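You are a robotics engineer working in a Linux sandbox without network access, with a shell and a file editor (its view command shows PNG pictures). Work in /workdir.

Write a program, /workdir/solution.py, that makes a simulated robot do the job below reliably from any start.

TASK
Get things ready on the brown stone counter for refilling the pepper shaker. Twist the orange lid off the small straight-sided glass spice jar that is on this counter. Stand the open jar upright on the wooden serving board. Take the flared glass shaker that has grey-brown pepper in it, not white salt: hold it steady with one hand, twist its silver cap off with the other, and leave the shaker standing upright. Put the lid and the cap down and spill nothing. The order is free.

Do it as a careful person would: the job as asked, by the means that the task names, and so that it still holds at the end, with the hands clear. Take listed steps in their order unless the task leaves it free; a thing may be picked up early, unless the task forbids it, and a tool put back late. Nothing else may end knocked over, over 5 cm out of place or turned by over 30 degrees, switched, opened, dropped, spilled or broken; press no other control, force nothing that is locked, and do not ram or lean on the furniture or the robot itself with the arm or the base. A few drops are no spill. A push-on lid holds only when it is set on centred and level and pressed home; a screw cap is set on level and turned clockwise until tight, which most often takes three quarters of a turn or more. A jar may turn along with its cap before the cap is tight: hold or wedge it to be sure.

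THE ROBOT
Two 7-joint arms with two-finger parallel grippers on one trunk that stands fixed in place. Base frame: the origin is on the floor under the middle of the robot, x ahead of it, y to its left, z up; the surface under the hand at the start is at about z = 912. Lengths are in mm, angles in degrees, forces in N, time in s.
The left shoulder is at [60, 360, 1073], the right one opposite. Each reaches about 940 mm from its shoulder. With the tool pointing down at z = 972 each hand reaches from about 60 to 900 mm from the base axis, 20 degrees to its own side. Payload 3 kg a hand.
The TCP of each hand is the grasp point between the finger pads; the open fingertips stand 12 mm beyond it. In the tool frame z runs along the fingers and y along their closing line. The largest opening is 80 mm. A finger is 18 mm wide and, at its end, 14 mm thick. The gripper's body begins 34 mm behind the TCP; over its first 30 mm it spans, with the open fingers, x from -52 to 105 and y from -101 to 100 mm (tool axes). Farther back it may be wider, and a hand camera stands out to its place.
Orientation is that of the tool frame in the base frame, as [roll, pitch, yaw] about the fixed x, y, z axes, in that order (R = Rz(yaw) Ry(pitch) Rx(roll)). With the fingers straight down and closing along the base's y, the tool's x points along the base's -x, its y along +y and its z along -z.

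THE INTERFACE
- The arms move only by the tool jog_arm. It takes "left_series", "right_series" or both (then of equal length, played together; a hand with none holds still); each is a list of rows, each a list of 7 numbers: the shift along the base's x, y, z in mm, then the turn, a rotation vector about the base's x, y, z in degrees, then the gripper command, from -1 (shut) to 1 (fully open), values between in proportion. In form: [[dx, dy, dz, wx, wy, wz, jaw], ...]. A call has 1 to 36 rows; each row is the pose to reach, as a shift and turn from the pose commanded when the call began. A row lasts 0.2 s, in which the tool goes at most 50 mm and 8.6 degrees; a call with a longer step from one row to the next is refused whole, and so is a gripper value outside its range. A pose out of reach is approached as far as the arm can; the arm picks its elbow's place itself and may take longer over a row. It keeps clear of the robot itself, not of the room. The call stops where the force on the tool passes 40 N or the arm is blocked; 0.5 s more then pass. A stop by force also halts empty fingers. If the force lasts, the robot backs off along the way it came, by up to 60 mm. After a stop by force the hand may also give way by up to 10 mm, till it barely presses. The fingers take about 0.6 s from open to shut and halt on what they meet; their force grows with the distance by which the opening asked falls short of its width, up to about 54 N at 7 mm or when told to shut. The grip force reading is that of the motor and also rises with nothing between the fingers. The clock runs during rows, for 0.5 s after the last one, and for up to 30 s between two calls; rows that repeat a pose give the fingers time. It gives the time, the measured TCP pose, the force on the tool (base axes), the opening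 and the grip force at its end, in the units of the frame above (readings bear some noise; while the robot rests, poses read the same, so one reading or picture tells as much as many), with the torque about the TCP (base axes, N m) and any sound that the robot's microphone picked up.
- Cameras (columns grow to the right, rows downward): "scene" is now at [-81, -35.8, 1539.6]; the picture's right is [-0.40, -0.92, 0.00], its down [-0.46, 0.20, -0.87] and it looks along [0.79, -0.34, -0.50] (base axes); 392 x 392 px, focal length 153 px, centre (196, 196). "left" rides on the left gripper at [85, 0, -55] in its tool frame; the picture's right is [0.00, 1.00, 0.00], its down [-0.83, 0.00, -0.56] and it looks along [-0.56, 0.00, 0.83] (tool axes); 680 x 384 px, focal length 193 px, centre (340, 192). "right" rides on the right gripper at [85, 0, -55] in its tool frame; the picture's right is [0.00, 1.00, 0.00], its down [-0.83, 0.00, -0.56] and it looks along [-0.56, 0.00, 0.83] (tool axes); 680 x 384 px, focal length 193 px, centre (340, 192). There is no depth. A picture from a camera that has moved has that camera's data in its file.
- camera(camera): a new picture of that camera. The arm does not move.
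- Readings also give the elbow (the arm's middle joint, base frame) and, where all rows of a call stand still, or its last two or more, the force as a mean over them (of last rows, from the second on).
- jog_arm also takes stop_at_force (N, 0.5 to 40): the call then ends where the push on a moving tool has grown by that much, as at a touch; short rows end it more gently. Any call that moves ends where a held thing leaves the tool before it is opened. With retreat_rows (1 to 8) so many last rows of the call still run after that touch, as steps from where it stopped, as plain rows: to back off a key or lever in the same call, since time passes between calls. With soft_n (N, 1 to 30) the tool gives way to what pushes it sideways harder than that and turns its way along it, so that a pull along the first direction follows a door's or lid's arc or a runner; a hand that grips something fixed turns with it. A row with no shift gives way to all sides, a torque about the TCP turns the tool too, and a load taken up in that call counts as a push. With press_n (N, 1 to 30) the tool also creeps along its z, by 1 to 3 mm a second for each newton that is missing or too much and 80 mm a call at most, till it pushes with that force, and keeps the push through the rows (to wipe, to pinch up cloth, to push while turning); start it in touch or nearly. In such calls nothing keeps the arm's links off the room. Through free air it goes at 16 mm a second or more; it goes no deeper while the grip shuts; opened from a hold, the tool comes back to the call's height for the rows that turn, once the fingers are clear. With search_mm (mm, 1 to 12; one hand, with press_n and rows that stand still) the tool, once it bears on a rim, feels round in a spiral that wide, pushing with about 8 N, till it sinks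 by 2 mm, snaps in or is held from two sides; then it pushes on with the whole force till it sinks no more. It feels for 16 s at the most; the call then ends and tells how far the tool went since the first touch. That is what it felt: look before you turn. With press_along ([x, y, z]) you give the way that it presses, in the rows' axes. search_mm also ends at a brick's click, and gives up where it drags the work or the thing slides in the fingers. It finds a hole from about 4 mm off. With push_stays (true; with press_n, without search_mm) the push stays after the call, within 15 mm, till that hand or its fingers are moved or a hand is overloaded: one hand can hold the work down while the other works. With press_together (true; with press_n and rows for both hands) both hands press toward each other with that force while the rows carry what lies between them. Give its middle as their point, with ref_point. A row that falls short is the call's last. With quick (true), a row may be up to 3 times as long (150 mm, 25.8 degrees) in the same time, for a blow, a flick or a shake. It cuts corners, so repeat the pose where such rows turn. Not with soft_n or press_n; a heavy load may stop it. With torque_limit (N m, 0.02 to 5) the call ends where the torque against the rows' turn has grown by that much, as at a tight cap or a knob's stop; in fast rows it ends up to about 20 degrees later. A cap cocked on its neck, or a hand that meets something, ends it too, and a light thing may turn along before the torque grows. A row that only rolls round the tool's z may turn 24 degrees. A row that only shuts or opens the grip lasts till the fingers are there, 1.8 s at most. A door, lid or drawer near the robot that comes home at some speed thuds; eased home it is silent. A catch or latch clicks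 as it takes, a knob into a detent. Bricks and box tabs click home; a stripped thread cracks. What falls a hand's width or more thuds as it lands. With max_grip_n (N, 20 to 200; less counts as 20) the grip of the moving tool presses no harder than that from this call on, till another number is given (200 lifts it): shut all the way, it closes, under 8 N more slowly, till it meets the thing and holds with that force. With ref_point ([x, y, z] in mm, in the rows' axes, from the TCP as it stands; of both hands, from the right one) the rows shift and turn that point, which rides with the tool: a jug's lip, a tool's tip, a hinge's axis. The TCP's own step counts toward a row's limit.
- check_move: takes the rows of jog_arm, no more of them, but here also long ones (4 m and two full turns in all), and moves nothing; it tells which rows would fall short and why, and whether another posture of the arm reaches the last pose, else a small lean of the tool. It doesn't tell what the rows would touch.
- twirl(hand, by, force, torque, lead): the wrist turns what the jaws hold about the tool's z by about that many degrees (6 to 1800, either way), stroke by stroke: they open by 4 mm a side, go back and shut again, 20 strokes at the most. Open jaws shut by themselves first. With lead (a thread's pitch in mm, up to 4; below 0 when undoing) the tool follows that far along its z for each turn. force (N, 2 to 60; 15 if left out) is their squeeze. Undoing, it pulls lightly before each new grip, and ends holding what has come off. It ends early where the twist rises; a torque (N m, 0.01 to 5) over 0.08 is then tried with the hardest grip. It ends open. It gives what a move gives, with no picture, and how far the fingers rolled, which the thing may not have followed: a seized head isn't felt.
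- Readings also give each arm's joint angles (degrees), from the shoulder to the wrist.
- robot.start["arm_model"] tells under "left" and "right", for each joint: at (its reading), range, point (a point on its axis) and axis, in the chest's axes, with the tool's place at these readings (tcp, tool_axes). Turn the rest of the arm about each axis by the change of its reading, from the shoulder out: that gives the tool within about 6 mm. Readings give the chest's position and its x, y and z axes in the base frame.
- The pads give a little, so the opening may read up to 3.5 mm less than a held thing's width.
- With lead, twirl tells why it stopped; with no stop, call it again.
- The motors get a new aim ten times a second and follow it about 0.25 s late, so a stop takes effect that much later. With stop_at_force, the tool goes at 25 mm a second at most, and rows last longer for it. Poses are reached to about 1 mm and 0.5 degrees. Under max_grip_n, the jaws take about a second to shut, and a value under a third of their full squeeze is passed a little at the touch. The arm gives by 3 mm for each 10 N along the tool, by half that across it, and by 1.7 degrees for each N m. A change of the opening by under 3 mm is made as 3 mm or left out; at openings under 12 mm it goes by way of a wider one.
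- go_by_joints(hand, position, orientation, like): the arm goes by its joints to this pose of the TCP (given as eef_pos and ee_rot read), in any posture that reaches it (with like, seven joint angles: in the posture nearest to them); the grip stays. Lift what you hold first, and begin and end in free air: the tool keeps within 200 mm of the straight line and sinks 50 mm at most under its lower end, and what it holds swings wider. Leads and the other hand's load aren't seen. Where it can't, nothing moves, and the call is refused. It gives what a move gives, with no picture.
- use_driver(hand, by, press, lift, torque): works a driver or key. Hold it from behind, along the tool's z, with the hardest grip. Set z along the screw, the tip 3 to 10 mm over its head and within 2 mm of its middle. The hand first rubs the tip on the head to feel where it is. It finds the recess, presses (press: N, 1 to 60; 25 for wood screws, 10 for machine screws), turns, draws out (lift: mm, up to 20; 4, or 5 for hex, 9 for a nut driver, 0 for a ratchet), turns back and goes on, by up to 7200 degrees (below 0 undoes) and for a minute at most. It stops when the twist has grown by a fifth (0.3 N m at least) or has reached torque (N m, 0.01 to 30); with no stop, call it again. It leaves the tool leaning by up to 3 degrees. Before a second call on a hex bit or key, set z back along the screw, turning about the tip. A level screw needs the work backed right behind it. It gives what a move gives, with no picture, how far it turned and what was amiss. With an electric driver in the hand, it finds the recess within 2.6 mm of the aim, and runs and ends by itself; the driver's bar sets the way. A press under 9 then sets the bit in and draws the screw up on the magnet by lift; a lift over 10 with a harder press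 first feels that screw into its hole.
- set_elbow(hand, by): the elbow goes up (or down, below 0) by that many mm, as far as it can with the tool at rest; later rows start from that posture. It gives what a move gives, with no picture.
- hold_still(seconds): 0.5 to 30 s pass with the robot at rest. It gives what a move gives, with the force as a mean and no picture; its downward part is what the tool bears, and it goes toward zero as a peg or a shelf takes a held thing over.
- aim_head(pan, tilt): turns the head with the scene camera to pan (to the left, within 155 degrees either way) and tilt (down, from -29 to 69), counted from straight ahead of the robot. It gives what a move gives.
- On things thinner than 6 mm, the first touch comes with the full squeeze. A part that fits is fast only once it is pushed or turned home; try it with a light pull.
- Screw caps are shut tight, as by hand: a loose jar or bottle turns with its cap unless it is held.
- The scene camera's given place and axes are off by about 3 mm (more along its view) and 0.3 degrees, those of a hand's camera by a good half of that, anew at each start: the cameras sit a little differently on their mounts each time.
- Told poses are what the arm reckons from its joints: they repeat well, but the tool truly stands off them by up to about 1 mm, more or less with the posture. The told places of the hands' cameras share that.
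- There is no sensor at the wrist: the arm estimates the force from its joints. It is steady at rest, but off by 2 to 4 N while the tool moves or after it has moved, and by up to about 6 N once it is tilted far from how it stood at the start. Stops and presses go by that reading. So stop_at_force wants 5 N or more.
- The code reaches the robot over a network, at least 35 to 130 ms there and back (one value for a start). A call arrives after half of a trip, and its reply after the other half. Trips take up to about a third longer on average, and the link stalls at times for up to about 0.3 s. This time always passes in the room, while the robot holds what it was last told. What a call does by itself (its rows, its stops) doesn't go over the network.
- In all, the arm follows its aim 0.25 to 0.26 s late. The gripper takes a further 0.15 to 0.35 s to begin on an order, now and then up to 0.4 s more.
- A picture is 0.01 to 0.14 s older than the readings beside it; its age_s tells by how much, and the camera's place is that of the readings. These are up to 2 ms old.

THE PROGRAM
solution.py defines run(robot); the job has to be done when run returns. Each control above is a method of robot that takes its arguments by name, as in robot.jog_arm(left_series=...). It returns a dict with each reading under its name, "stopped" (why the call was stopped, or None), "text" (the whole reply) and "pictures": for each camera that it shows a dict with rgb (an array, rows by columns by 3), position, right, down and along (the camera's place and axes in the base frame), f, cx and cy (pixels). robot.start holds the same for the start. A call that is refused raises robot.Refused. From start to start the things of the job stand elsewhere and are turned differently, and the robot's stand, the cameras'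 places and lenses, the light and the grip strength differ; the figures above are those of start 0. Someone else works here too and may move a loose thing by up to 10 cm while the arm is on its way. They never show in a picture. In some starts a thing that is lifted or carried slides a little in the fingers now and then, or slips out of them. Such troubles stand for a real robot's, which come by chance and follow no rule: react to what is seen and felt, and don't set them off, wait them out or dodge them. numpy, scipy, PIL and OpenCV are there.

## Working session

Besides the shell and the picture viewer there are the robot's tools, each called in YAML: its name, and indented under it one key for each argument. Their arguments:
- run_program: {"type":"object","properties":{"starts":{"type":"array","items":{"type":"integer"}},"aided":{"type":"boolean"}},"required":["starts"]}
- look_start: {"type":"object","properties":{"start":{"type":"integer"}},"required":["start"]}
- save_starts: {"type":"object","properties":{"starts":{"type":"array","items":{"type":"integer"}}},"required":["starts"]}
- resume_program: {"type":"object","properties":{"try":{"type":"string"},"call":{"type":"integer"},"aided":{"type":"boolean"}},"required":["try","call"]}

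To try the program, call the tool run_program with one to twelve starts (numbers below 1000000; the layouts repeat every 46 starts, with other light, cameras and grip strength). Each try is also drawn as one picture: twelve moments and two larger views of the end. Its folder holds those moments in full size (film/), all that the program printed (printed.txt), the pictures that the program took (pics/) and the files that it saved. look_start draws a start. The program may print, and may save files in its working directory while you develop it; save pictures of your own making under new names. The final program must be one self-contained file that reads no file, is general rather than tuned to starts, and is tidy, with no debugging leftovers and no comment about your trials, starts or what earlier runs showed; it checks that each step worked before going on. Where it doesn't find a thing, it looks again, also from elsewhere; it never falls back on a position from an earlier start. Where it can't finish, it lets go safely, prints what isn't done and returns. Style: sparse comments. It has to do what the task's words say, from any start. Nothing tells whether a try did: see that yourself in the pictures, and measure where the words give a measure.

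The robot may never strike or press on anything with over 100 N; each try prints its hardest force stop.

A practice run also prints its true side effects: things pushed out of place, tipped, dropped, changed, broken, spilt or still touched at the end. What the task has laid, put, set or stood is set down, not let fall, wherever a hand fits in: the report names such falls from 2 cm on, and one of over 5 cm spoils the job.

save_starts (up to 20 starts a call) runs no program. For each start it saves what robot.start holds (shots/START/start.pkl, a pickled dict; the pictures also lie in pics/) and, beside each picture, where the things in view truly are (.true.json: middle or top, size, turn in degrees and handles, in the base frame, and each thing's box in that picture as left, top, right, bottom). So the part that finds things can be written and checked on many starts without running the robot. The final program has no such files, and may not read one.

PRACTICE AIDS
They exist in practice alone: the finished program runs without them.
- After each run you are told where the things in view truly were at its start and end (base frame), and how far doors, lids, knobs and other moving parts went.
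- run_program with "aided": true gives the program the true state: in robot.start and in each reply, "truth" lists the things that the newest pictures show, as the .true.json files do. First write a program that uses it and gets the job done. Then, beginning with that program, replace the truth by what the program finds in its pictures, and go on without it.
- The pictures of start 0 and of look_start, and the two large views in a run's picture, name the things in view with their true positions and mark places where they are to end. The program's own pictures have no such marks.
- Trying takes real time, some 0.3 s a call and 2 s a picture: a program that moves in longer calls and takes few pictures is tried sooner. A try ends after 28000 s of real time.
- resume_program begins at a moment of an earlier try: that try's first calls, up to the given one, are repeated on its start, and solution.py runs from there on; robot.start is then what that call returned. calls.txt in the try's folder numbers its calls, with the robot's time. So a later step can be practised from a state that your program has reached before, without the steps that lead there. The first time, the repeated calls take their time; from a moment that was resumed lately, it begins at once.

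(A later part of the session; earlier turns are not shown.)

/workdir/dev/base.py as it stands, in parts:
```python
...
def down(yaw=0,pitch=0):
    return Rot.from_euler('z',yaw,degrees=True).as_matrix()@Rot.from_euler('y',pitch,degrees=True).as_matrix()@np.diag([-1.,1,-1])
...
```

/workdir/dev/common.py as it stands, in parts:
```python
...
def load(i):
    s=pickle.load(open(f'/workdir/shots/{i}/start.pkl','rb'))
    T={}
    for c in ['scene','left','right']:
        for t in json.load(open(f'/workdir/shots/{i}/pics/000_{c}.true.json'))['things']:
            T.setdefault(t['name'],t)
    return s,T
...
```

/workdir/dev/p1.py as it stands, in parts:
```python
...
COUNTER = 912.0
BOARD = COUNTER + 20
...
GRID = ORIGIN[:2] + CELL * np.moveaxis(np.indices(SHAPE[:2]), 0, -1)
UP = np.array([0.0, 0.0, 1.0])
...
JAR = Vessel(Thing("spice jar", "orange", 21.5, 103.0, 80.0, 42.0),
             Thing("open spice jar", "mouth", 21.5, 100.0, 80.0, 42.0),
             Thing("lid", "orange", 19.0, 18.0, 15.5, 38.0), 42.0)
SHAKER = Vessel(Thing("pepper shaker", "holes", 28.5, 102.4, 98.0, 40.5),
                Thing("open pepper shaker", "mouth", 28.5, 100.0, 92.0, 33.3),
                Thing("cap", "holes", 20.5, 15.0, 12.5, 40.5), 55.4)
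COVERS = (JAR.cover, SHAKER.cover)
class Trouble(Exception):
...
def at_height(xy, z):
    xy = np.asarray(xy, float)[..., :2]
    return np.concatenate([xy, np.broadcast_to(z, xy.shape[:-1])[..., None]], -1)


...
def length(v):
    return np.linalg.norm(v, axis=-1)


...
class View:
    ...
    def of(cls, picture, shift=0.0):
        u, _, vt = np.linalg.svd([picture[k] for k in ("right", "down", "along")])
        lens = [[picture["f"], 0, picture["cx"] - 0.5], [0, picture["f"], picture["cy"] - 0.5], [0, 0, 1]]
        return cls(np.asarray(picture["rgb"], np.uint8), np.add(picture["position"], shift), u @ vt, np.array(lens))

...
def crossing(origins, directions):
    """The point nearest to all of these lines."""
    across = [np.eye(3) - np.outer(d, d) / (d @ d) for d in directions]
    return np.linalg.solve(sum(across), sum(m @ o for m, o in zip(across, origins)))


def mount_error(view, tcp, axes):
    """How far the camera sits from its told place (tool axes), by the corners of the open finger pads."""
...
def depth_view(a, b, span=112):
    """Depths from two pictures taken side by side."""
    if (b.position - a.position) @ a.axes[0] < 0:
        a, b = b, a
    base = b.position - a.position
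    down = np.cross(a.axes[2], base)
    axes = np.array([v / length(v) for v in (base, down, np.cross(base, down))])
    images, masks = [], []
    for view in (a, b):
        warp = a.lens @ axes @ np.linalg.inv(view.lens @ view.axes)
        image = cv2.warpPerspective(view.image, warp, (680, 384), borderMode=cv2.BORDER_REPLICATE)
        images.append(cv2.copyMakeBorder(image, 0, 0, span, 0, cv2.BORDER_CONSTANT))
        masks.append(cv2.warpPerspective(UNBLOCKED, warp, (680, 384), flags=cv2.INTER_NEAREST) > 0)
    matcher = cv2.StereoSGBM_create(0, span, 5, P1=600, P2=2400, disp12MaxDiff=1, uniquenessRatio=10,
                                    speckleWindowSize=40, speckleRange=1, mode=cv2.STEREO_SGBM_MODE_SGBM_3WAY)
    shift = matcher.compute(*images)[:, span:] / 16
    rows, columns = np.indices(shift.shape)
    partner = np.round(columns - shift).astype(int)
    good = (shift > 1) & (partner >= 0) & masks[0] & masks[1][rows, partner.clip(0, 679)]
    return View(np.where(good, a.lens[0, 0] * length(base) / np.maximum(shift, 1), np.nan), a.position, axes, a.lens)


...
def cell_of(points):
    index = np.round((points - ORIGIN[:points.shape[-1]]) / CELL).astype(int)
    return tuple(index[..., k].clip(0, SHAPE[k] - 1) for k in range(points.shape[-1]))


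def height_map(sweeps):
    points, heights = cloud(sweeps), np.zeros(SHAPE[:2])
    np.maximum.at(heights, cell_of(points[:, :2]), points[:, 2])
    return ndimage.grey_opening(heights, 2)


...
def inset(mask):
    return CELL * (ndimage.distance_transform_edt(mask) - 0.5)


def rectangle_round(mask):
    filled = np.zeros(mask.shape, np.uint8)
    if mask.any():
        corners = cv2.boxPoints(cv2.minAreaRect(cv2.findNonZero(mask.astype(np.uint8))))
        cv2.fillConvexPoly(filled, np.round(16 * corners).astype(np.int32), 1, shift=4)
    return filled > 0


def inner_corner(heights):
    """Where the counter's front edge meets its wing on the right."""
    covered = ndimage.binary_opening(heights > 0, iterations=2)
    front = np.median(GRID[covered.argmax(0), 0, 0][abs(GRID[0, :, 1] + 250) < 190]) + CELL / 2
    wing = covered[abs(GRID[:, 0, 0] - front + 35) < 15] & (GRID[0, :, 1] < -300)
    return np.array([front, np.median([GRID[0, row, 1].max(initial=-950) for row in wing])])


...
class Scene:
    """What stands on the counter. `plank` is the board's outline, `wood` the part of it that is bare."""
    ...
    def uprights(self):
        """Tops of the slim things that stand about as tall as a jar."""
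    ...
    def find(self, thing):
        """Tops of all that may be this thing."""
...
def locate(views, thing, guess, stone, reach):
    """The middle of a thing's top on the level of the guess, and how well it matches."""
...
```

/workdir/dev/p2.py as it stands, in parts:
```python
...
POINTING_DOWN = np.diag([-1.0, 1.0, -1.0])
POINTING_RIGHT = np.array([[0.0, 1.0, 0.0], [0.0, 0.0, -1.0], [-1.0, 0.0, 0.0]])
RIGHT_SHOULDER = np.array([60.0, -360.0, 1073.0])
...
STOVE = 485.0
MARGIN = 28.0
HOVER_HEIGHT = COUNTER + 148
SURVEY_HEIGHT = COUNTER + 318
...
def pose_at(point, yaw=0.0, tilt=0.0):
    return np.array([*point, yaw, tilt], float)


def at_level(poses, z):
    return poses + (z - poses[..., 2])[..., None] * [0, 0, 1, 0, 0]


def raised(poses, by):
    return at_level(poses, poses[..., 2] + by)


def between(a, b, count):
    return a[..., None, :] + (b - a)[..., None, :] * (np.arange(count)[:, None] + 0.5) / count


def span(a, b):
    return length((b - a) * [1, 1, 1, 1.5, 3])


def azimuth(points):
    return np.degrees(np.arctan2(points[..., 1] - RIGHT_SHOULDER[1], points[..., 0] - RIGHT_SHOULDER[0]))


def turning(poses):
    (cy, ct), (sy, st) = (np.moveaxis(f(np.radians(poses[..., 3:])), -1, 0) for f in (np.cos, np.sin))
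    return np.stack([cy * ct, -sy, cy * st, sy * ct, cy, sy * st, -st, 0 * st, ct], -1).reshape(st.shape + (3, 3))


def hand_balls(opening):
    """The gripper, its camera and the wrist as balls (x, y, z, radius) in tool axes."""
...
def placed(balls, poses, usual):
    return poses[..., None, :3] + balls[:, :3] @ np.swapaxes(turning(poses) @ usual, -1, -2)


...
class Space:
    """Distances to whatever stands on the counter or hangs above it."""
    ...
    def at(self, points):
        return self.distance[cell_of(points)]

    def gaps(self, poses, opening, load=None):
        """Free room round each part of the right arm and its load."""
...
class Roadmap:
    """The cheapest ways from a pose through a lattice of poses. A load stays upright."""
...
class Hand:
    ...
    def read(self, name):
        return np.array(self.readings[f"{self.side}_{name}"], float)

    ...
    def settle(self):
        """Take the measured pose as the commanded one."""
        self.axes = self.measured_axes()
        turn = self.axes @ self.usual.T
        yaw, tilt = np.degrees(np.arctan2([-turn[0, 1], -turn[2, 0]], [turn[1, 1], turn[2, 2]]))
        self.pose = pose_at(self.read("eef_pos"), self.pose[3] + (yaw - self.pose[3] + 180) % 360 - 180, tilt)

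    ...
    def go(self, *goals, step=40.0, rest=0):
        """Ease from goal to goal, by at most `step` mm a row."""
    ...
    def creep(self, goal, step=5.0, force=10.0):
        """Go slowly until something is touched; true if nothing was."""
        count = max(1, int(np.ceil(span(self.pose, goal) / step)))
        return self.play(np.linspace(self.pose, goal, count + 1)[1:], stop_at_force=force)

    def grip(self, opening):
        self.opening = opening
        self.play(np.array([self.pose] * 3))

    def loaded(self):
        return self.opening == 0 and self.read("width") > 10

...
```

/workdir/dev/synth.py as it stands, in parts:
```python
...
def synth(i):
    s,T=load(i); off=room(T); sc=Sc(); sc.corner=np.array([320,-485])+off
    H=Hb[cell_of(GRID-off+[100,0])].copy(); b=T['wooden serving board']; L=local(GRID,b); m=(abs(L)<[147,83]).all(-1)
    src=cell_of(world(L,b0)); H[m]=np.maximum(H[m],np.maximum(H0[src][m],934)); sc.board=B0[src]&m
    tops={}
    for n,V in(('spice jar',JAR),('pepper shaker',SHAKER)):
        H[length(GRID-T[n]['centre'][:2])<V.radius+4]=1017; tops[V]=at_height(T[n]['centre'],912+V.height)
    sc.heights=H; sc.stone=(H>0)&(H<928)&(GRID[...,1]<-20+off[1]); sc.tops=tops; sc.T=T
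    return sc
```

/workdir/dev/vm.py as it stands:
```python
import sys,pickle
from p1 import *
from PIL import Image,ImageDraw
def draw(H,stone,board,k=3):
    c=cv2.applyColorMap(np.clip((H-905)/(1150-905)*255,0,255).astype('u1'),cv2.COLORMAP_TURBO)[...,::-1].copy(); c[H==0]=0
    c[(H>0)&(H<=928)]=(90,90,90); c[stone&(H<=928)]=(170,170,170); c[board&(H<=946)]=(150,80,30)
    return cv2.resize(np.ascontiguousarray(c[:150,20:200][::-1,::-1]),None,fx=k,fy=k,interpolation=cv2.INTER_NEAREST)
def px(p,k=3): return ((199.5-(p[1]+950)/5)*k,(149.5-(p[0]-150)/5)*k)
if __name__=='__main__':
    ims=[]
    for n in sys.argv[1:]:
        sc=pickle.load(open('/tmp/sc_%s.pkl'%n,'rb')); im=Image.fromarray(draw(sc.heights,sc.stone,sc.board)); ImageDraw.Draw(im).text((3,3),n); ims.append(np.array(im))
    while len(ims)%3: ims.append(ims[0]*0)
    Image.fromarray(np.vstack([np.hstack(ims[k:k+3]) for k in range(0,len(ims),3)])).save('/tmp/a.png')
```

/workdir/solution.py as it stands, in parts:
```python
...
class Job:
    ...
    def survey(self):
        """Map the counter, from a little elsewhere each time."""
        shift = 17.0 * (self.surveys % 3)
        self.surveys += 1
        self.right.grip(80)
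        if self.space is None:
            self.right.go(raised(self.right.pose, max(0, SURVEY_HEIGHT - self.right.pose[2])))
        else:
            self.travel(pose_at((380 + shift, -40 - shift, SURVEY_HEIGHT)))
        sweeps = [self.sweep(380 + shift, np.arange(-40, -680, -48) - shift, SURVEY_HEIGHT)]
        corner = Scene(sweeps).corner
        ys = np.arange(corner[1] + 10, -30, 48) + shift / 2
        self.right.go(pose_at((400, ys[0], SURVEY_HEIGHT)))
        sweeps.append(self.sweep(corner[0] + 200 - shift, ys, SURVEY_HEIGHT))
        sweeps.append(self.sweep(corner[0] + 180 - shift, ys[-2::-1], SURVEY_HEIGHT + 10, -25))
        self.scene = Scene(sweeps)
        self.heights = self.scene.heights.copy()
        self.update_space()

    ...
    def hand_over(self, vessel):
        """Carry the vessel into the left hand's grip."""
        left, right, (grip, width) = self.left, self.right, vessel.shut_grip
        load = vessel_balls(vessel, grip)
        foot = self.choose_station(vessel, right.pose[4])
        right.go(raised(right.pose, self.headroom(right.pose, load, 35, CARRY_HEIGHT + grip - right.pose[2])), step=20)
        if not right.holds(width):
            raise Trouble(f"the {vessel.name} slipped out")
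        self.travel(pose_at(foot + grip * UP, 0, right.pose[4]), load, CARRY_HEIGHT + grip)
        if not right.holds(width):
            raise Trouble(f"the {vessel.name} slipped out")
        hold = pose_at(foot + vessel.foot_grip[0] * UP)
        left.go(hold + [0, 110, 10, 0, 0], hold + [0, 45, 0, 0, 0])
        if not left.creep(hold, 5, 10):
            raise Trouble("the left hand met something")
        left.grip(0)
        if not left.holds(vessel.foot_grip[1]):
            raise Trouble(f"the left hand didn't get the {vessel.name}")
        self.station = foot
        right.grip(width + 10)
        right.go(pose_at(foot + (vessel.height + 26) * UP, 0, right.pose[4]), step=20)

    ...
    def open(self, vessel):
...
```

```bash
cd /workdir/dev; cat > p3.py <<'E'


# The job

WAITING = pose_at((230, -190, COUNTER + 33), 56)
HOLDING_JOINTS = [115, 25, -45, 138, -136, 62, -186]
STROKE = (-50, 110)
MATCH = {"orange": 0.35, "holes": 0.45, "mouth": 0.17}


def backed(holds, by=48):
    """The left hand's poses drawn back along its fingers."""
    return holds - by * np.concatenate([(turning(holds) @ POINTING_RIGHT)[..., 2], 0 * holds[..., 3:]], -1)


class Job:
    def __init__(self, robot):
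        self.robot = robot
        self.readings = dict(robot.start)
        self.left = Hand(robot, "left", POINTING_RIGHT, self.readings)
        self.right = Hand(robot, "right", POINTING_DOWN, self.readings)
        self.mount = mount_error(View.of(robot.start["pictures"]["right"]), self.right.pose[:3], self.right.axes)
        self.scene = self.heights = self.space = self.corner = self.load = None
        self.places, self.homes, self.bystanders = {}, {}, []
        self.opened = set()
        self.surveys = 0

    # Knowing where things are

    def look(self):
        return View.of(self.robot.camera(camera="right")["pictures"]["right"], self.right.axes @ self.mount)

    def sweep(self, x, ys, z, tilt=0.0):
        views = []
        for y in ys:
            self.right.go(pose_at((x, y, z), 0, tilt))
            views.append(self.look())
        return views

    def survey(self):
        """Map the counter, from a little elsewhere each time."""
        def mapped():
            heights = height_map(sweeps)
            front, wing = (WAITING[0] + 70, -400) if self.corner is None else self.corner + [-10, 20]
            heights[(GRID[..., 0] < front) & (GRID[..., 1] > wing)] = 0
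            return heights

        shift = 17.0 * (self.surveys % 3)
        self.surveys += 1
        if self.space is not None:
            self.travel(pose_at((380 + shift, -40 - shift, SURVEY_HEIGHT)))
        sweeps = [self.sweep(380 + shift, np.arange(-40, -680, -48) - shift, SURVEY_HEIGHT)]
        edge, wing = inner_corner(mapped()) if self.corner is None else self.corner
        ys = np.arange(wing + 10, -30, 48) + shift / 2
        self.right.go(pose_at((400, ys[0], SURVEY_HEIGHT)))
        sweeps.append(self.sweep(edge + 200 - shift, ys, SURVEY_HEIGHT))
        sweeps.append(self.sweep(edge + 180 - shift, ys[-2::-1], SURVEY_HEIGHT + 10, -25))
        self.take_in(Scene(sum(sweeps, []), mapped()))

    def take_in(self, scene):
        self.scene, self.heights = scene, scene.heights.copy()
        for vessel in {JAR, SHAKER} - self.opened:
            self.places.pop(vessel.shut, None)
            for top in scene.find(vessel.shut):
                self.places[vessel.shut] = top
                self.homes.setdefault(vessel, top)
        if self.corner is None:
            self.corner = inner_corner(scene.heights)
            self.bystanders = [top for top in scene.uprights()
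                               if all(length(top[:2] - known[:2]) > 30 for known in self.places.values())]
        for cover in self.places.keys() & COVERS:
            self.mark(self.places[cover] + 5 * UP, cover.radius + 3)
        self.update_space()

    def whereabouts(self, thing):
        """The thing's top in the latest survey, or None. Open vessels and covers are told by their last place."""
        last = self.places.get(thing)
        if last is None or thing in (JAR.shut, SHAKER.shut):
            return last
        others = [top for other, top in self.places.items() if other is not thing] + self.bystanders
        tops = [top for top in self.scene.find(thing) if all(length(top[:2] - other[:2]) > 25 for other in others)]
        return min(tops, key=lambda top: length(top - last), default=None)

    def search(self, thing):
        for _ in range(2):
            self.survey()
            top = self.whereabouts(thing)
            if top is not None:
                return top
        raise Trouble(f"the {thing.name} isn't to be found")

    def seen(self, thing, guess, reach=14, leeway=0.0):
        """Where the thing's top is in new pictures, or None. Clear glass takes several."""
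        views, here = [self.look()], self.right.pose
        if thing.top == "mouth":
            for turn in (-35, 35):
                pose = here + [0, 0, 0, turn, 0]
                if self.space.room(between(here, pose, 8), 80).min() > 15:
                    self.right.go(pose, rest=1)
                    views.append(self.look())
            self.right.go(here)
        top, score = locate(views, thing, guess, self.scene.colour, reach)
        return top if score > MATCH[thing.top] - leeway else None

    def mark(self, top, radius, heights=None):
        heights = self.heights if heights is None else heights
        near = length(GRID - top[:2]) <= radius
        heights[near] = np.maximum(heights[near], top[2])

    def without(self, thing, top):
        heights = self.heights.copy()
        heights[(length(GRID - top[:2]) < thing.radius + 21) & (heights < top[2] + 18)] = COUNTER
        return np.where(self.scene.plank & (heights == COUNTER), BOARD, heights)

    def erase(self, thing, top):
        self.heights = self.without(thing, top)
        self.scene.wood |= self.scene.plank & (length(GRID - top[:2]) < thing.radius + 12)
        self.update_space()

    def note(self, thing, top):
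        self.places[thing] = top
        self.mark(top + 5 * UP, thing.radius + 3)
        self.update_space()

    def update_space(self):
        heights = self.heights.copy()
        if self.left.opening == 0:
            balls = np.vstack([hand_balls(56), (-88, 0, -207, 60)])
            for centre, radius in zip(placed(balls, self.left.pose, POINTING_RIGHT), balls[:, 3]):
                self.mark(centre + radius * UP, radius, heights)
        self.space = Space(heights, self.scene, self.corner)

    # Choosing

    def column(self, poses, opening):
        """The room for the hand from these poses up to where it hovers."""
        return self.space.room(np.linspace(poses, at_level(poses, HOVER_HEIGHT), 4), opening).min(0)

    def choose_grasp(self, thing, top, tilts, opening=80):
        point = top - (thing.height - thing.grip) * UP
        poses = np.array([pose_at(point, yaw, tilt) for yaw in range(-90, 151, 10) for tilt in tilts])
        room = self.column(poses, opening)
        cost = 3 * np.maximum(MARGIN - room, 0) + 0.8 * abs(poses[:, 4]) + 0.03 * abs(poses[:, 3] - azimuth(point))
        if room[cost.argmin()] < 2:
            raise Trouble(f"there is no room for the hand at the {thing.name}")
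        return poses[cost.argmin()]

    def choose_hold(self, vessel, top):
        """The left hand's pose at the front edge for holding the vessel, and how awkward it is."""
        space = Space(self.without(vessel.shut, top), self.scene, self.corner)
        (edge, wing), radius = self.corner, vessel.shut.radius
        ys = np.arange(wing + STOVE - 160, max(wing + 160, -335), -10)
        y, straighter, shallower = (a.ravel() for a in np.meshgrid(ys, (0, 7), (0, 6, 12, 18)))
        slant = 22 - 0.08 * (y + 130) - straighter
        # The left camera hangs in front of the slab, which bounds how far in the fingers get.
        depth = 80 * np.cos(np.radians(slant)) - 14 * np.sin(np.radians(slant)) - 17 - shallower
        holds = np.stack(np.broadcast_arrays(edge + depth, y, WAITING[2], 90 - slant, 0), -1)
        balls = hand_balls(80)
        approach = np.concatenate([np.linspace(holds, backed(holds), 3), np.linspace(backed(holds), WAITING, 8)])
        twists = np.array([at_level(holds, COUNTER + vessel.shut.height - 2.5) * [1, 1, 1, 0, 0]] * 9)
        twists[..., 3] = azimuth(holds) + np.linspace(*STROKE, 9)[:, None]
        rooms = np.array([(space.at(placed(balls, approach, POINTING_RIGHT)) - balls[:, 3]).min((0, 2)),
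                          space.room(twists, 56).min(0), space.at(at_height(holds, COUNTER + 12)) - radius])
        cost = (0.5 * (np.maximum(18 - rooms, 0) ** 2).sum(0) + 2 * shallower + 2.5 * straighter
                + 0.1 * length(holds[:, :2] - top[:2]) + 0.15 * abs(y + 210)
                + 1000 * (rooms.min(0) < 0) + 1000 * (depth < radius + 3))
        return holds[cost.argmin()], cost.min()

    def choose_station(self, thing, hold, roadmap):
        goals = np.array([pose_at(at_height(hold, COUNTER + thing.grip), yaw, roadmap.axes[4][0])
                          for yaw in roadmap.axes[3]])
        return goals[(4 * np.maximum(MARGIN - self.column(goals, 80), 0) + 0.05 * roadmap.cost(goals)).argmin()]

    def choose_spot(self, thing, tilts, roadmap=None):
        """The right hand's pose for putting a cover or an open vessel down for good."""
        level, margin = (BOARD, 45) if thing is JAR.open else (COUNTER, 60)
        free, spots = self.space.free[level].ravel(), GRID.reshape(-1, 2)
        cost = 0.3 * np.maximum(margin - free, 0) ** 2 + 0.1 * length(spots - self.right.pose[:2])
        if level == COUNTER:
            x, y = (spots - self.corner).T
            cost += np.minimum(120 - x, 200 - abs(y - 270)).clip(0) + 0.2 * (50 - inset(~self.scene.plank).ravel()).clip(0)
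        if thing is SHAKER.open:
            away = length(spots - self.homes[SHAKER][:2])
            cost += 0.3 * away + 10 * np.maximum(away - 200, 0)
        order = [k for k in cost.argsort() if free[k] > thing.radius + 4][:2400]
        if not order:
            raise Trouble(f"there is no free place for the {thing.name}")
        order = order[::1 + len(order) // 600]
        poses = np.array([[(*spot, level + thing.grip, yaw, tilt) for yaw in range(-60, 136, 15) for tilt in tilts]
                          for spot in spots[order]])
        room = self.column(poses, 80)
        cost = cost[order, None] + 4 * np.maximum(MARGIN - room, 0) + 0.4 * abs(poses[..., 4]) + 1000 * (room < 4)
        if roadmap is not None:
            cost = cost + 0.05 * roadmap.cost(poses)
        if (room < 4).all():
            raise Trouble(f"there is no room for the hand to set the {thing.name} down")
        return poses[np.unravel_index(cost.argmin(), cost.shape)]

    def plan(self, thing, start, hold=None):
        """The way of a thing from the hand's pose `start` to the holding place, or else to its own."""
        roadmap = Roadmap(self.space, start, start[4], thing.width, thing)
        if hold is None:
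            return roadmap.way(self.choose_spot(thing, roadmap.axes[4], roadmap))
        return roadmap.way(self.choose_station(thing, hold, roadmap))

    # Doing

    def get_ready(self):
        right = self.right
        right.grip(80)
        right.go(at_level(right.pose, max(right.pose[2], SURVEY_HEIGHT)), pose_at((400, -480, SURVEY_HEIGHT)))
        axes = turning(WAITING) @ POINTING_RIGHT
        orientation = [0, 90, float(np.degrees(np.arctan2(-axes[0, 1], axes[1, 1])))]
        self.readings.update(self.robot.go_by_joints(
            hand="left", position=[330, -60, 1170], orientation=orientation, like=HOLDING_JOINTS))
        self.left.settle()
        self.left.go(WAITING + [30, 30, 140, 0, 0], WAITING)

    def travel(self, goal):
        """Take the empty right hand to a pose at or above the hovering height."""
        right = self.right
        way = [at_level(right.pose, max(right.pose[2], HOVER_HEIGHT)), goal]
        if self.space.room(between(*way, 40), 80).min() < 20:
            way = Roadmap(self.space, way[0], goal[4], 80).way(goal)
        right.go(*way, rest=1)

    def take(self, thing, grasp):
        """Come down on a thing and grip it; true if it is as wide as it should be."""
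        right, opening = self.right, self.right.opening
        if right.creep(grasp):
            right.grip(0)
            if right.holds(thing.width) or thing in COVERS and right.loaded():
                self.load = thing
                return True
            right.grip(opening)
        right.go(at_level(right.pose, HOVER_HEIGHT), step=15)
        return False

    def pick(self, thing, top):
        """Grip a thing that stands free; false if it isn't where it was seen."""
        right = self.right
        self.erase(thing, top)
        grasp = self.choose_grasp(thing, top, (0,) if thing in COVERS else range(-30, 31, 10))
        self.travel(at_level(grasp, HOVER_HEIGHT))
        for height, reach, leeway in ((min(top[2] + 46, HOVER_HEIGHT), 14, 0.0), (top[2] + 26, 8, 0.1)):
            right.go(at_level(grasp, right.pose[2]), at_level(grasp, height), rest=1)
            found = self.seen(thing, top, reach, leeway)
            if found is None and thing not in COVERS:
                return False
            top = top if found is None else found
            grasp[:2] = top[:2]
        right.go(at_level(grasp, top[2] + 18))
        return self.take(thing, grasp)

    def carry(self, way):
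        """Take the load along the way; where it slips or is held up, only to the nearest free place."""
        def borne(pose):
            return max(free[cell_of(pose[:2])] for free in self.space.free.values()) > self.load.radius

        right, width = self.right, self.right.read("width")
        stages = [stage for a, b in zip([right.pose, *way], way) for stage in np.linspace(a, b, 2 + int(span(a, b) // 90))[1:]]
        if not all(right.creep(stage, 5, 12) and right.holds(width, 2) for stage in stages):
            if right.loaded() and not borne(right.pose):
                refuge = min(filter(borne, stages), key=lambda stage: span(stage, right.pose), default=way[-1])
                right.creep(raised(right.pose, 15))
                right.creep(at_level(refuge, right.pose[2]), 5, 12)

    def set_down(self):
        """Lower the load till it is borne, let go and rise; tells where its top should be."""
        right, thing, level = self.right, self.load, self.scene.level(self.right.pose)
        if right.loaded():
            right.creep(at_level(right.pose, COUNTER + thing.grip - 6), 1, 6)
            if right.pose[2] < COUNTER + thing.grip + 10:
                level = COUNTER
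            right.grip(min(thing.width + 20, 80))
        self.load, top = None, at_height(right.pose, level + thing.height)
        right.go(at_level(right.pose, max(top[2] + 28, right.pose[2])), step=10, rest=1)
        right.grip(80)
        return top

    def shift(self, thing, hold=None, way=None):
        """Bring a thing to the holding place or its own, and take it up again if it slips or was moved."""
        top = self.places.get(thing)
        for _ in range(8):
            if self.load or self.pick(thing, top):
                way = self.plan(thing, self.right.pose, hold) if way is None else way
                goal = at_height(way[-1], self.scene.level(way[-1]) + thing.height)
                self.carry(way)
                self.places[thing] = top = self.set_down()
                if length(top - goal) < 8:
                    top = self.seen(thing, top, 14, 0.05)
                    if top is not None and length(top - goal) < 8:
                        return self.note(thing, top)
                top, way = self.search(thing), None
                if length(top - goal) < 12 and thing not in COVERS:
                    return self.note(thing, top)
            else:
                top = self.search(thing)
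        raise Trouble(f"the {thing.name} didn't get to its place")

    def measure(self, thing, top):
        """The top of a vessel at the holding place, from two sides."""
        origins, sights = [], []
        for twist in (40, STROKE[0]):
            self.right.go(pose_at(top + 30 * UP, azimuth(top) + twist), rest=1)
            view = self.look()
            point, score = locate([view], thing, top, self.scene.colour, 14)
            if score < MATCH[thing.top] - 0.1:
                raise Trouble(f"the {thing.name} isn't where it was put")
            origins.append(view.position)
            sights.append(point - view.position)
        return crossing(origins, sights)

    def steady(self, vessel, hold):
        """Grip the standing vessel with the left hand."""
        left, top = self.left, self.places[vessel.shut]
        self.travel(pose_at(at_height(top, HOVER_HEIGHT), azimuth(top) + 40))
        hold = pose_at(at_height(self.measure(vessel.shut, top), hold[2]), hold[3])
        left.go(backed(hold), step=25)
        if not left.creep(hold):
            raise Trouble("the left hand met something")
        left.grip(0)
        if not left.holds(vessel.barrel):
            raise Trouble(f"the left hand didn't get the {vessel.shut.name}")
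        self.update_space()

    def unscrew(self, vessel):
        """Take the cover off and lay it down."""
        left, right, cover = self.left, self.right, vessel.cover
        top = self.measure(vessel.shut, self.places[vessel.shut])
        mouth = at_height(top, COUNTER + vessel.open.height)
        first, last = (pose_at(top - (cover.height - cover.grip) * UP, azimuth(top) + twist) for twist in STROKE)
        way = self.plan(cover, last)
        for stroke in range(8):
            rise = min(1.3 * stroke, 3)
            right.grip(cover.width + 16)
            right.go(raised(first, rise))
            right.grip(0)
            if not right.holds(cover.width):
                raise Trouble(f"the {cover.name} wasn't gripped")
            end = raised(last, rise + 1.3)
            right.go(end, rest=1)
            if not left.holds(vessel.barrel):
                raise Trouble(f"the {vessel.shut.name} left the holding hand")
            if stroke:
                before = right.read("eef_pos")[2]
                right.go(raised(end, 5), rest=2)
                if right.read("eef_pos")[2] - before > 4 and right.creep(way[0], 4, 12):
                    break
                right.go(end)
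        else:
            raise Trouble(f"the {cover.name} doesn't come off")
        self.opened.add(vessel)
        del self.places[vessel.shut]
        self.places[vessel.open], self.load = mouth, cover
        self.shift(cover, way=way)

    def take_over(self, thing):
        """Grip the open vessel with the right hand before the left lets go."""
        top, opening = self.places[thing], thing.width + 14
        tilt = self.choose_spot(thing, (0, -10, -20))[4] if thing is JAR.open else 0
        self.erase(thing, top)
        grasp = self.choose_grasp(thing, top, (tilt,), opening)
        self.travel(at_level(grasp, HOVER_HEIGHT))
        self.right.grip(opening)
        if not self.take(thing, grasp):
            raise Trouble(f"the {thing.name} wasn't gripped")
        self.withdraw_left()

    def withdraw_left(self):
        left = self.left
        if span(left.pose, WAITING) > 10:
            left.grip(80)
            left.go(backed(left.pose), WAITING, step=20)
            self.update_space()

    def let_go(self):
        right = self.right
        if self.load:
            thing = self.load
            self.places[thing] = self.set_down()
        elif right.opening == 0:
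            right.grip(min(right.read("width") + 16, 80))
        right.go(at_level(right.pose, max(right.pose[2], HOVER_HEIGHT)), step=15)
        right.grip(80)
        self.withdraw_left()

    def done(self, vessel):
        top = self.whereabouts(vessel.open)
        if top is None:
            return False
        self.places[vessel.open] = top
        if vessel is JAR:
            return inset(self.scene.plank)[cell_of(top[:2])] > 12
        return length(top[:2] - self.homes[vessel][:2]) < 230

    def effort(self, vessel):
        top = self.places.get(vessel.shut)
        return 0 if vessel in self.opened else 3000 if top is None else self.choose_hold(vessel, top)[1]

    def attend(self, vessel):
        if self.whereabouts(vessel.open if vessel in self.opened else vessel.shut) is None:
            raise Trouble(f"the {vessel.shut.name} isn't to be found")
        if vessel not in self.opened:
            hold, cost = self.choose_hold(vessel, self.places[vessel.shut])
            if cost > 1000:
                raise Trouble(f"there is no room to hold the {vessel.shut.name}")
            self.shift(vessel.shut, hold)
            self.steady(vessel, hold)
            self.unscrew(vessel)
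            self.take_over(vessel.open)
        self.shift(vessel.open)


def run(robot):
    job = Job(robot)
    failures = {JAR: 0, SHAKER: 0}
    pending = list(failures)
    try:
        job.get_ready()
        for _ in range(9):
            job.survey()
            pending = [vessel for vessel in failures if not job.done(vessel)]
            hopeful = [vessel for vessel in pending if failures[vessel] < 3]
            if not hopeful:
                break
            vessel = min(hopeful, key=lambda vessel: (failures[vessel], job.effort(vessel)))
            try:
                job.attend(vessel)
            except (Trouble, robot.Refused) as trouble:
                print("Setback:", trouble)
                failures[vessel] += 1
                job.let_go()
    except (Trouble, robot.Refused) as trouble:
        print("Stopped:", trouble)
    for vessel in pending:
        print(f"Not done: the {vessel.shut.name}", "isn't in its place" if vessel in job.opened else "isn't open")
    if not pending:
        print("Done: the open jar stands on the board, the open shaker on the counter.")
E
cat > tp3.py <<'E'
"""Plan the whole job on real or synthetic maps, without the robot."""
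import sys,time,pickle,glob
import p1
exec(open('p1.py').read()+open('p2.py').read()+open('p3.py').read())
np.set_printoptions(precision=0,suppress=True,linewidth=200)
from PIL import Image,ImageDraw
from vm import draw,px
class FH:
    def __init__(s,p): s.pose=p; s.opening=80
def f(p): return ','.join('%.0f'%v for v in p)
def scene(n):
    if '_' in n:
        o=pickle.load(open('/tmp/sc_%s.pkl'%n,'rb')); sc=Scene.__new__(Scene); sc.views=[View(v.image,v.position,v.axes,v.lens) for v in o.views]; sc.colour=o.colour; sc.wood=o.board; sc.heights=o.heights
    else:
        import synth; o=synth.synth(int(n)); sc=Scene.__new__(Scene); sc.wood=o.board; sc.heights=o.heights
        sc.find=lambda t:[o.tops[t.name]]
    sc.plank=rectangle_round(sc.wood); return sc
def along(j,w,o,l):
    P=np.concatenate([np.linspace(p,q,60) for p,q in zip(w,w[1:])]); g=j.space.gaps(P,o,l)
    if l is None: return '%.0f'%g.min()
    return 'hand %.0f load %.0f z %.0f'%(g[:,:-3].min(),g[:,-1].min()-10,(P[:,2]-l.grip-912).max())
def trav(j,goal):
    w=[at_level(j.right.pose,max(j.right.pose[2],HOVER_HEIGHT)),goal]
    if j.space.room(between(*w,40),80).min()<20: w=Roadmap(j.space,w[0],goal[4],80).way(goal)
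    j.right.pose=goal; return along(j,w,80,None)
ims=[]
for n in sys.argv[1:]:
    t=time.time(); j=Job.__new__(Job); j.corner=None; j.places={}; j.homes={}; j.opened=set(); j.right=FH(None); j.left=FH(WAITING); sc=scene(n); j.take_in(sc)
    im=Image.fromarray(draw(sc.heights,sc.heights*0>0,sc.wood)); d=ImageDraw.Draw(im); d.text((3,3),n)
    def show(w,l,col):
        for p,q in zip(w,w[1:]): d.line([px(p),px(q)],fill=col if max(p[2],q[2])-l.grip<920 else 'white',width=2)
        c=px(w[-1]); r=l.radius*.6; d.ellipse([c[0]-r,c[1]-r,c[0]+r,c[1]+r],outline=col,width=2)
    todo=[JAR,SHAKER]
    try:
      while todo:
        V=min(todo,key=j.effort); todo.remove(V); col='orange' if V is JAR else 'magenta'; top=j.places[V.shut]; j.right.pose=pose_at((j.corner[0]+180,-450,1240),0,-25)
        hold,c=j.choose_hold(V,top); out='%s %s hold %s c%.0f'%(n,V.cover.name,f([*(hold[:2]-[j.corner[0],0]),90-hold[3]]),c)
        j.erase(V.shut,top); g=j.choose_grasp(V.shut,top,range(-30,31,10)); out+=' g %s r%.0f in %s'%(f(g[3:]),j.column(g,80),trav(j,at_level(g,HOVER_HEIGHT)))
        w=j.plan(V.shut,g,hold); out+=' | %s'%along(j,w,V.shut.width,V.shut); show(w,V.shut,col)
        top=at_height(hold,912+V.shut.height); j.note(V.shut,top); j.left.pose=hold; j.left.opening=0; j.update_space()
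        last=pose_at(top-2.5*UP,azimuth(top)+STROKE[1]); j.right.pose=last; w=j.plan(V.cover,last); out+=' | cov %s r%.0f'%(along(j,w,V.cover.width,V.cover)[:-6],j.column(raised(w[-1],-7),80)); show(w,V.cover,col)
        j.note(V.cover,at_height(w[-1],912+V.cover.height)); j.right.pose=w[-1]; T=V.open; top=at_height(top,1012)
        tilt=j.choose_spot(T,(0,-10,-20))[4] if V is JAR else 0
        j.erase(T,top); g=j.choose_grasp(T,top,(tilt,),T.width+14); out+=' | back %s r%.0f in %s'%(f(g[3:]),j.column(g,T.width+14),trav(j,at_level(g,HOVER_HEIGHT)))
        j.left.opening=80; j.update_space(); j.right.pose=g; w=j.plan(T,g); e=w[-1]; lv=j.scene.level(e); show(w,T,col)
        out+=' | %s r%.0f free %.0f'%(along(j,w,T.width,T),j.column(at_level(e,lv+T.grip),80),j.space.free[lv][cell_of(e[:2])])
        if V is SHAKER: out+=' away %.0f'%length(e[:2]-j.homes[V][:2])
        j.note(T,at_height(e,lv+100)); print(out,'%.0fs'%(time.time()-t),flush=True)
    except Trouble as e: print(out,'TROUBLE',e,flush=True)
    ims.append(np.array(im))
while len(ims)%3: ims.append(ims[0]*0)
Image.fromarray(np.vstack([np.hstack(ims[k:k+3]) for k in range(0,len(ims),3)])).save('/tmp/plan.png')
E
python - <<'E'
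s=open('synth.py').read()
s=s.replace("for n,V in(('spice jar',JAR),('pepper shaker',SHAKER))","for n,V in(('spice jar',JAR.shut),('pepper shaker',SHAKER.shut))").replace("tops[V]=","tops[n]=")
open('synth.py','w').write(s)
E
python tp3.py 015_40_0 015_3_0 015_34_0 015_35_0 010_33_0 015_36_0
```

```text
015_40_0 lid hold 47,-210,28 c17 g 30,0 r28 in 28 | hand 28 load 18 z 7 | cov hand 10 load -22 r28 | back -30,0 r24 in 28 | hand 28 load 8 z 36 r28 free 36 16s
015_40_0 cap hold 47,-210,28 c49 g 100,-20 r28 in 7 | hand 8 load 9 z 36 | cov hand 5 load -23 r28 | back 0,0 r28 in 28 | hand 17 load 14 z 36 r28 free 62 away 189 31s
015_3_0 lid hold 47,-210,28 c12 g -10,0 r28 in 28 | hand 28 load 26 z 7 | cov hand -3 load -22 r28 | back -30,0 r24 in 28 | hand 27 load 11 z 36 r24 free 40 15s
015_3_0 cap hold 47,-210,28 c45 g 110,-20 r28 in 18 | hand 13 load 14 z 36 | cov hand 5 load -23 r28 | back 0,0 r28 in 28 | hand 23 load 9 z 36 r28 free 58 away 187 29s
015_34_0 lid hold 47,-210,28 c25 g 0,0 r28 in 28 | hand 28 load 15 z 7 | cov hand 10 load -22 r28 | back -30,0 r24 in 28 | hand 28 load 11 z 36 r28 free 36 15s
015_34_0 cap hold 43,-260,32 c45 g -30,10 r28 in 19 | hand 22 load 14 z 7 | cov hand -5 load -23 r28 | back -10,0 r28 in 28 | hand 22 load 12 z 36 r28 free 66 away 21 30s
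015_35_0 lid hold 26,-320,37 c84 g 30,0 r28 in 28 | hand 19 load 6 z 7 | cov hand 10 load -22 r28 | back -30,0 r22 in 28 | hand 28 load 6 z 36 r28 free 45 16s
015_35_0 cap hold 33,-320,30 c109 g -30,10 r28 in 22 | hand 20 load 4 z 36 | cov hand -5 load -23 r28 | back -10,0 r28 in 20 | hand 28 load 4 z 36 r28 free 59 away 62 35s
010_33_0 lid hold 47,-210,28 c3 g 60,0 r28 in 28 | hand 28 load 11 z 7 | cov hand 10 load -22 r28 | back -30,0 r23 in 28 | hand 20 load 18 z 36 r28 free 42 21s
010_33_0 cap hold 47,-210,28 c12 g 10,0 r28 in 28 | hand 28 load 19 z 7 | cov hand 5 load -23 r28 | back 0,0 r28 in 28 | hand 28 load 16 z 7 r28 free 58 away 183 38s
015_36_0 lid hold 32,-160,24 c86 g 40,0 r28 in 28 | hand 28 load 11 z 7 | cov hand 9 load -22 r28 | back -20,0 r22 in 28 | hand 21 load 11 z 36 r28 free 45 21s
015_36_0 cap hold 32,-160,24 c158 g -90,0 r28 in 28 | hand 28 load 4 z 36 | cov hand 5 load -23 r28 | back 0,0 r28 in 28 | hand 28 load 4 z 36 r28 free 102 away 16 38s
```

View /tmp/plan.png

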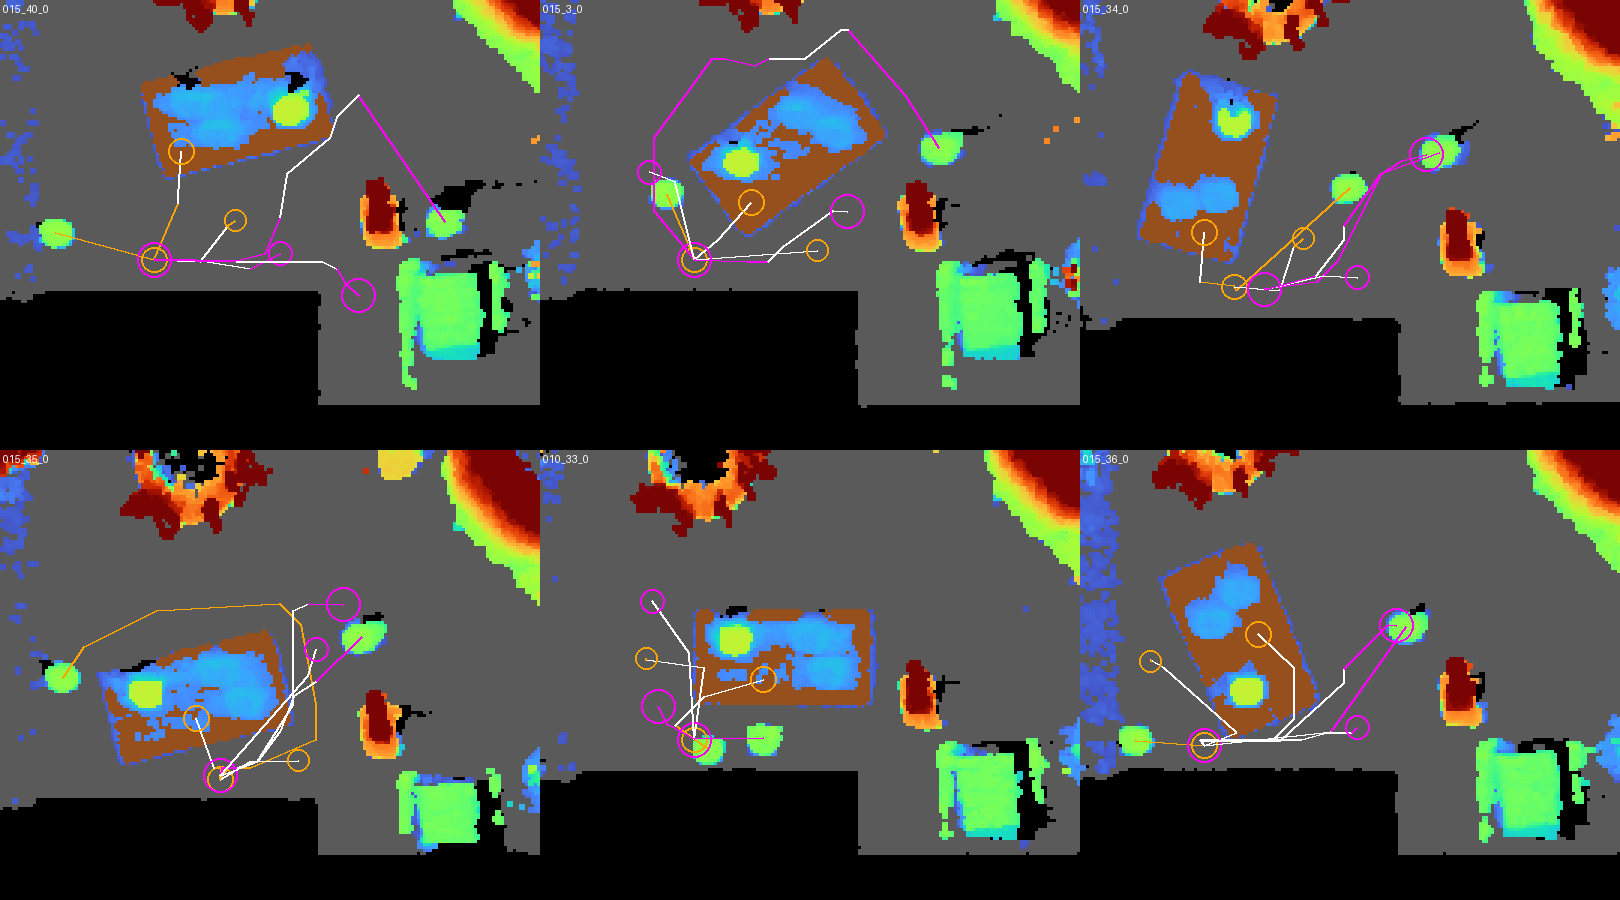

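```bash
cd /workdir/dev; python - <<'E'
s=open('p3.py').read()
s=s.replace('''        cost = (0.5 * (np.maximum(18 - rooms, 0) ** 2).sum(0) + 2 * shallower + 2.5 * straighter
                + 0.1 * length(holds[:, :2] - top[:2]) + 0.15 * abs(y + 210)
                + 1000 * (rooms.min(0) < 0) + 1000 * (depth < radius + 3))
''','''        cost = (0.5 * (np.maximum(14 - rooms, 0) ** 2).sum(0) + 0.5 * shallower + 2.5 * straighter
                + 0.1 * length(holds[:, :2] - top[:2]) + 0.15 * abs(y + 210))
        cost += 1000 * ((rooms.min(0) < 0) | (depth < radius + 3))
''')
s=s.replace('''space.at(at_height(holds, COUNTER + 12)) - radius])''','''space.at(at_height(holds, COUNTER + 12)) - radius, depth - radius])''')
s=s.replace('''            cost += np.minimum(120 - x, 200 - abs(y - 270)).clip(0) + 0.2 * (50 - inset(~self.scene.plank).ravel()).clip(0)
''','''            cost += np.minimum(120 - x, 200 - abs(y - 270)).clip(0)
        if thing in COVERS:
            ends = [self.homes.get(SHAKER), self.places.get(JAR.shut), GRID[self.scene.plank].mean(0)]
            lanes = np.concatenate([np.linspace(self.right.pose[:2], end[:2], 20) for end in ends if end is not None])
            cost += 1.5 * np.maximum(75 - length(spots[:, None] - lanes).min(1), 0)
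''')
s=s.replace('''        mouth = at_height(top, COUNTER + vessel.open.height)
''','''        mouth = at_height(top, COUNTER + vessel.open.height)
        self.erase(vessel.shut, top)
        self.mark(mouth, vessel.open.radius + 3)
        self.update_space()
''')
open('p3.py','w').write(s)
s=open('tp3.py').read()
s=s.replace("j.note(V.shut,top); j.left.pose","j.mark(at_height(top,1012),V.open.radius+3); del j.places[V.shut]; j.left.pose")
open('tp3.py','w').write(s)
E
cat > p4.py <<'E'


# ---- dev logger
import time, functools, traceback
LOG = open('log.txt', 'w')
np.set_printoptions(precision=1, suppress=True, linewidth=200)
def log(*a): print(*a, file=LOG, flush=True)
STD = ('clock', 'left_', 'right_', 'chest', 'head pan', 'left joints allow', 'right joints allow')
class Spy:
    def __init__(s, r): s.r = r; s.start = r.start; s.Refused = r.Refused; s.n = 0; s.T = {}; s.quiet = False
    def __getattr__(s, name):
        def f(**k):
            r = getattr(s.r, name)(**k); s.n += 1
            t = r.get('truth')
            if t:
                t = t.get('things', t) if isinstance(t, dict) else t
                for q in t:
                    n = q['name']; c = np.array([*q['centre'], q.get('tilt') or 0], float)
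                    if sum(o['name'] == n for o in t) > 1 or any(w in n for w in ('tealight', 'sponge', 'drawer', 'knob')): continue
                    if n in s.T and abs(c - s.T[n]).max() > 1.5 or n not in s.T and n in ('spice jar', 'pepper shaker', 'wooden serving board'):
                        log('   TRUTH', s.n, n, c); s.T[n] = c
                    s.T.setdefault(n, c)
            if 'left_eef_pos' in r:
                extra = [l[:160] for l in r['text'].split('\n') if not l.startswith(STD) and not l.startswith('stopped')]
                h = 'left' if 'left_series' in k or k.get('hand') == 'left' else 'right'; o = 'left' if h == 'right' else 'right'
                e = np.array(r['right_elbow']) - RIGHT_SHOULDER; w = np.array(r['right_eef_pos']) - RIGHT_SHOULDER
                info = 'swing %.0f' % ((w[0] * e[1] - w[1] * e[0]) / np.hypot(*w[:2])) if h == 'right' else 'q ' + str(np.round(r['left_joint angles']).astype(int))
                if not s.quiet or extra or r['stopped']:
                    log(s.n, 't', r['clock'], h[0].upper(), r[h + '_eef_pos'], 'yaw %.0f' % (r[h + '_ee_rot'][2] % 360 - 180), 'w', r[h + '_width'], 'g', r[h + '_grasp_force'], 'F', r[h + '_wrist_force'], info, '| w', r[o + '_width'], 'STOP ' + str(r['stopped'])[:90] if r['stopped'] else '', extra or '')
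            elif not s.quiet and name != 'camera': log(s.n, name)
            return r
        return f
def trace(owner, name, show=True):
    g = owner[name] if isinstance(owner, dict) else getattr(owner, name)
    def f(*a, **k):
        t = time.process_time()
        if not show: log('==', name, *[x.name for x in a if isinstance(x, Thing)])
        if name == 'survey': SPY.quiet = True
        try: r = g(*a, **k)
        except Trouble as e: log('   TROUBLE in', name, e); raise
        finally:
            if name == 'survey': SPY.quiet = False
        if name == 'survey': log('   corner', a[0].corner, {t.name: p for t, p in a[0].places.items()})
        if show:
            extra = ''
            if name == 'way':
                P = np.concatenate([np.linspace(p, q, 30) for p, q in zip(r, r[1:])]); extra = 'room %.0f' % a[0].space.room(P, *a[0].hand).min()
            if name in ('choose_grasp', 'choose_spot'): extra = 'room %.0f' % a[0].column(r, 80)
            if name == 'locate': extra = a[1].name + ' moved %.1f' % length(r[0] - a[2])
            log('  ', name, str(r.round().astype(int).tolist() if name == 'way' else r).replace('array', '').replace('  ', ' '), extra, '%.1fs' % (time.process_time() - t))
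        return r
    if isinstance(owner, dict): owner[name] = f
    else: setattr(owner, name, f)
for n in 'survey pick carry set_down steady unscrew take_over shift search let_go attend'.split(): trace(Job, n, False)
for n in 'choose_grasp choose_hold choose_spot measure whereabouts'.split(): trace(Job, n)
trace(Roadmap, 'way'); trace(globals(), 'locate')
_run = run
def run(robot):
    global SPY
    SPY = Spy(robot); _run(SPY)
E
cat p1.py p2.py p3.py p4.py > ../solution.py; python -c "import ast;ast.parse(open('../solution.py').read())"; python tp3.py 015_40_0 015_35_0 015_36_0 | cut -c1-260
```

```text
015_40_0 lid hold 47,-210,28 c17 g 30,0 r28 in 28 | hand 28 load 18 z 7 | cov hand 20 load 11 r28 | back -30,0 r24 in 28 | hand 28 load 8 z 36 r28 free 36 15s
015_40_0 cap hold 47,-210,28 c49 g 100,-20 r28 in 7 | hand 8 load 9 z 36 | cov hand 15 load 11 r27 | back 0,0 r28 in 28 | hand 17 load 11 z 7 r28 free 61 away 192 31s
015_35_0 lid hold 31,-260,32 c67 g 30,0 r28 in 28 | hand 19 load 11 z 7 | cov hand 20 load 12 r28 | back -30,0 r23 in 28 | hand 28 load 11 z 36 r28 free 45 14s
015_35_0 cap hold 39,-320,30 c81 g -30,10 r28 in 22 | hand 20 load 9 z 36 | cov hand 15 load 13 r28 | back -10,0 r28 in 28 | hand 17 load 9 z 36 r27 free 55 away 15 27s
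015_36_0 lid hold 32,-160,24 c39 g 40,0 r28 in 28 | hand 28 load 11 z 7 | cov hand 9 load 14 r26 | back -20,0 r22 in 28 | hand 21 load 11 z 36 r28 free 45 16s
015_36_0 cap hold 38,-160,24 c100 g -90,0 r28 in 28 | hand 28 load 4 z 36 | cov hand 15 load 17 r28 | back 0,0 r28 in 28 | hand 28 load 4 z 36 r28 free 102 away 16 27s
```

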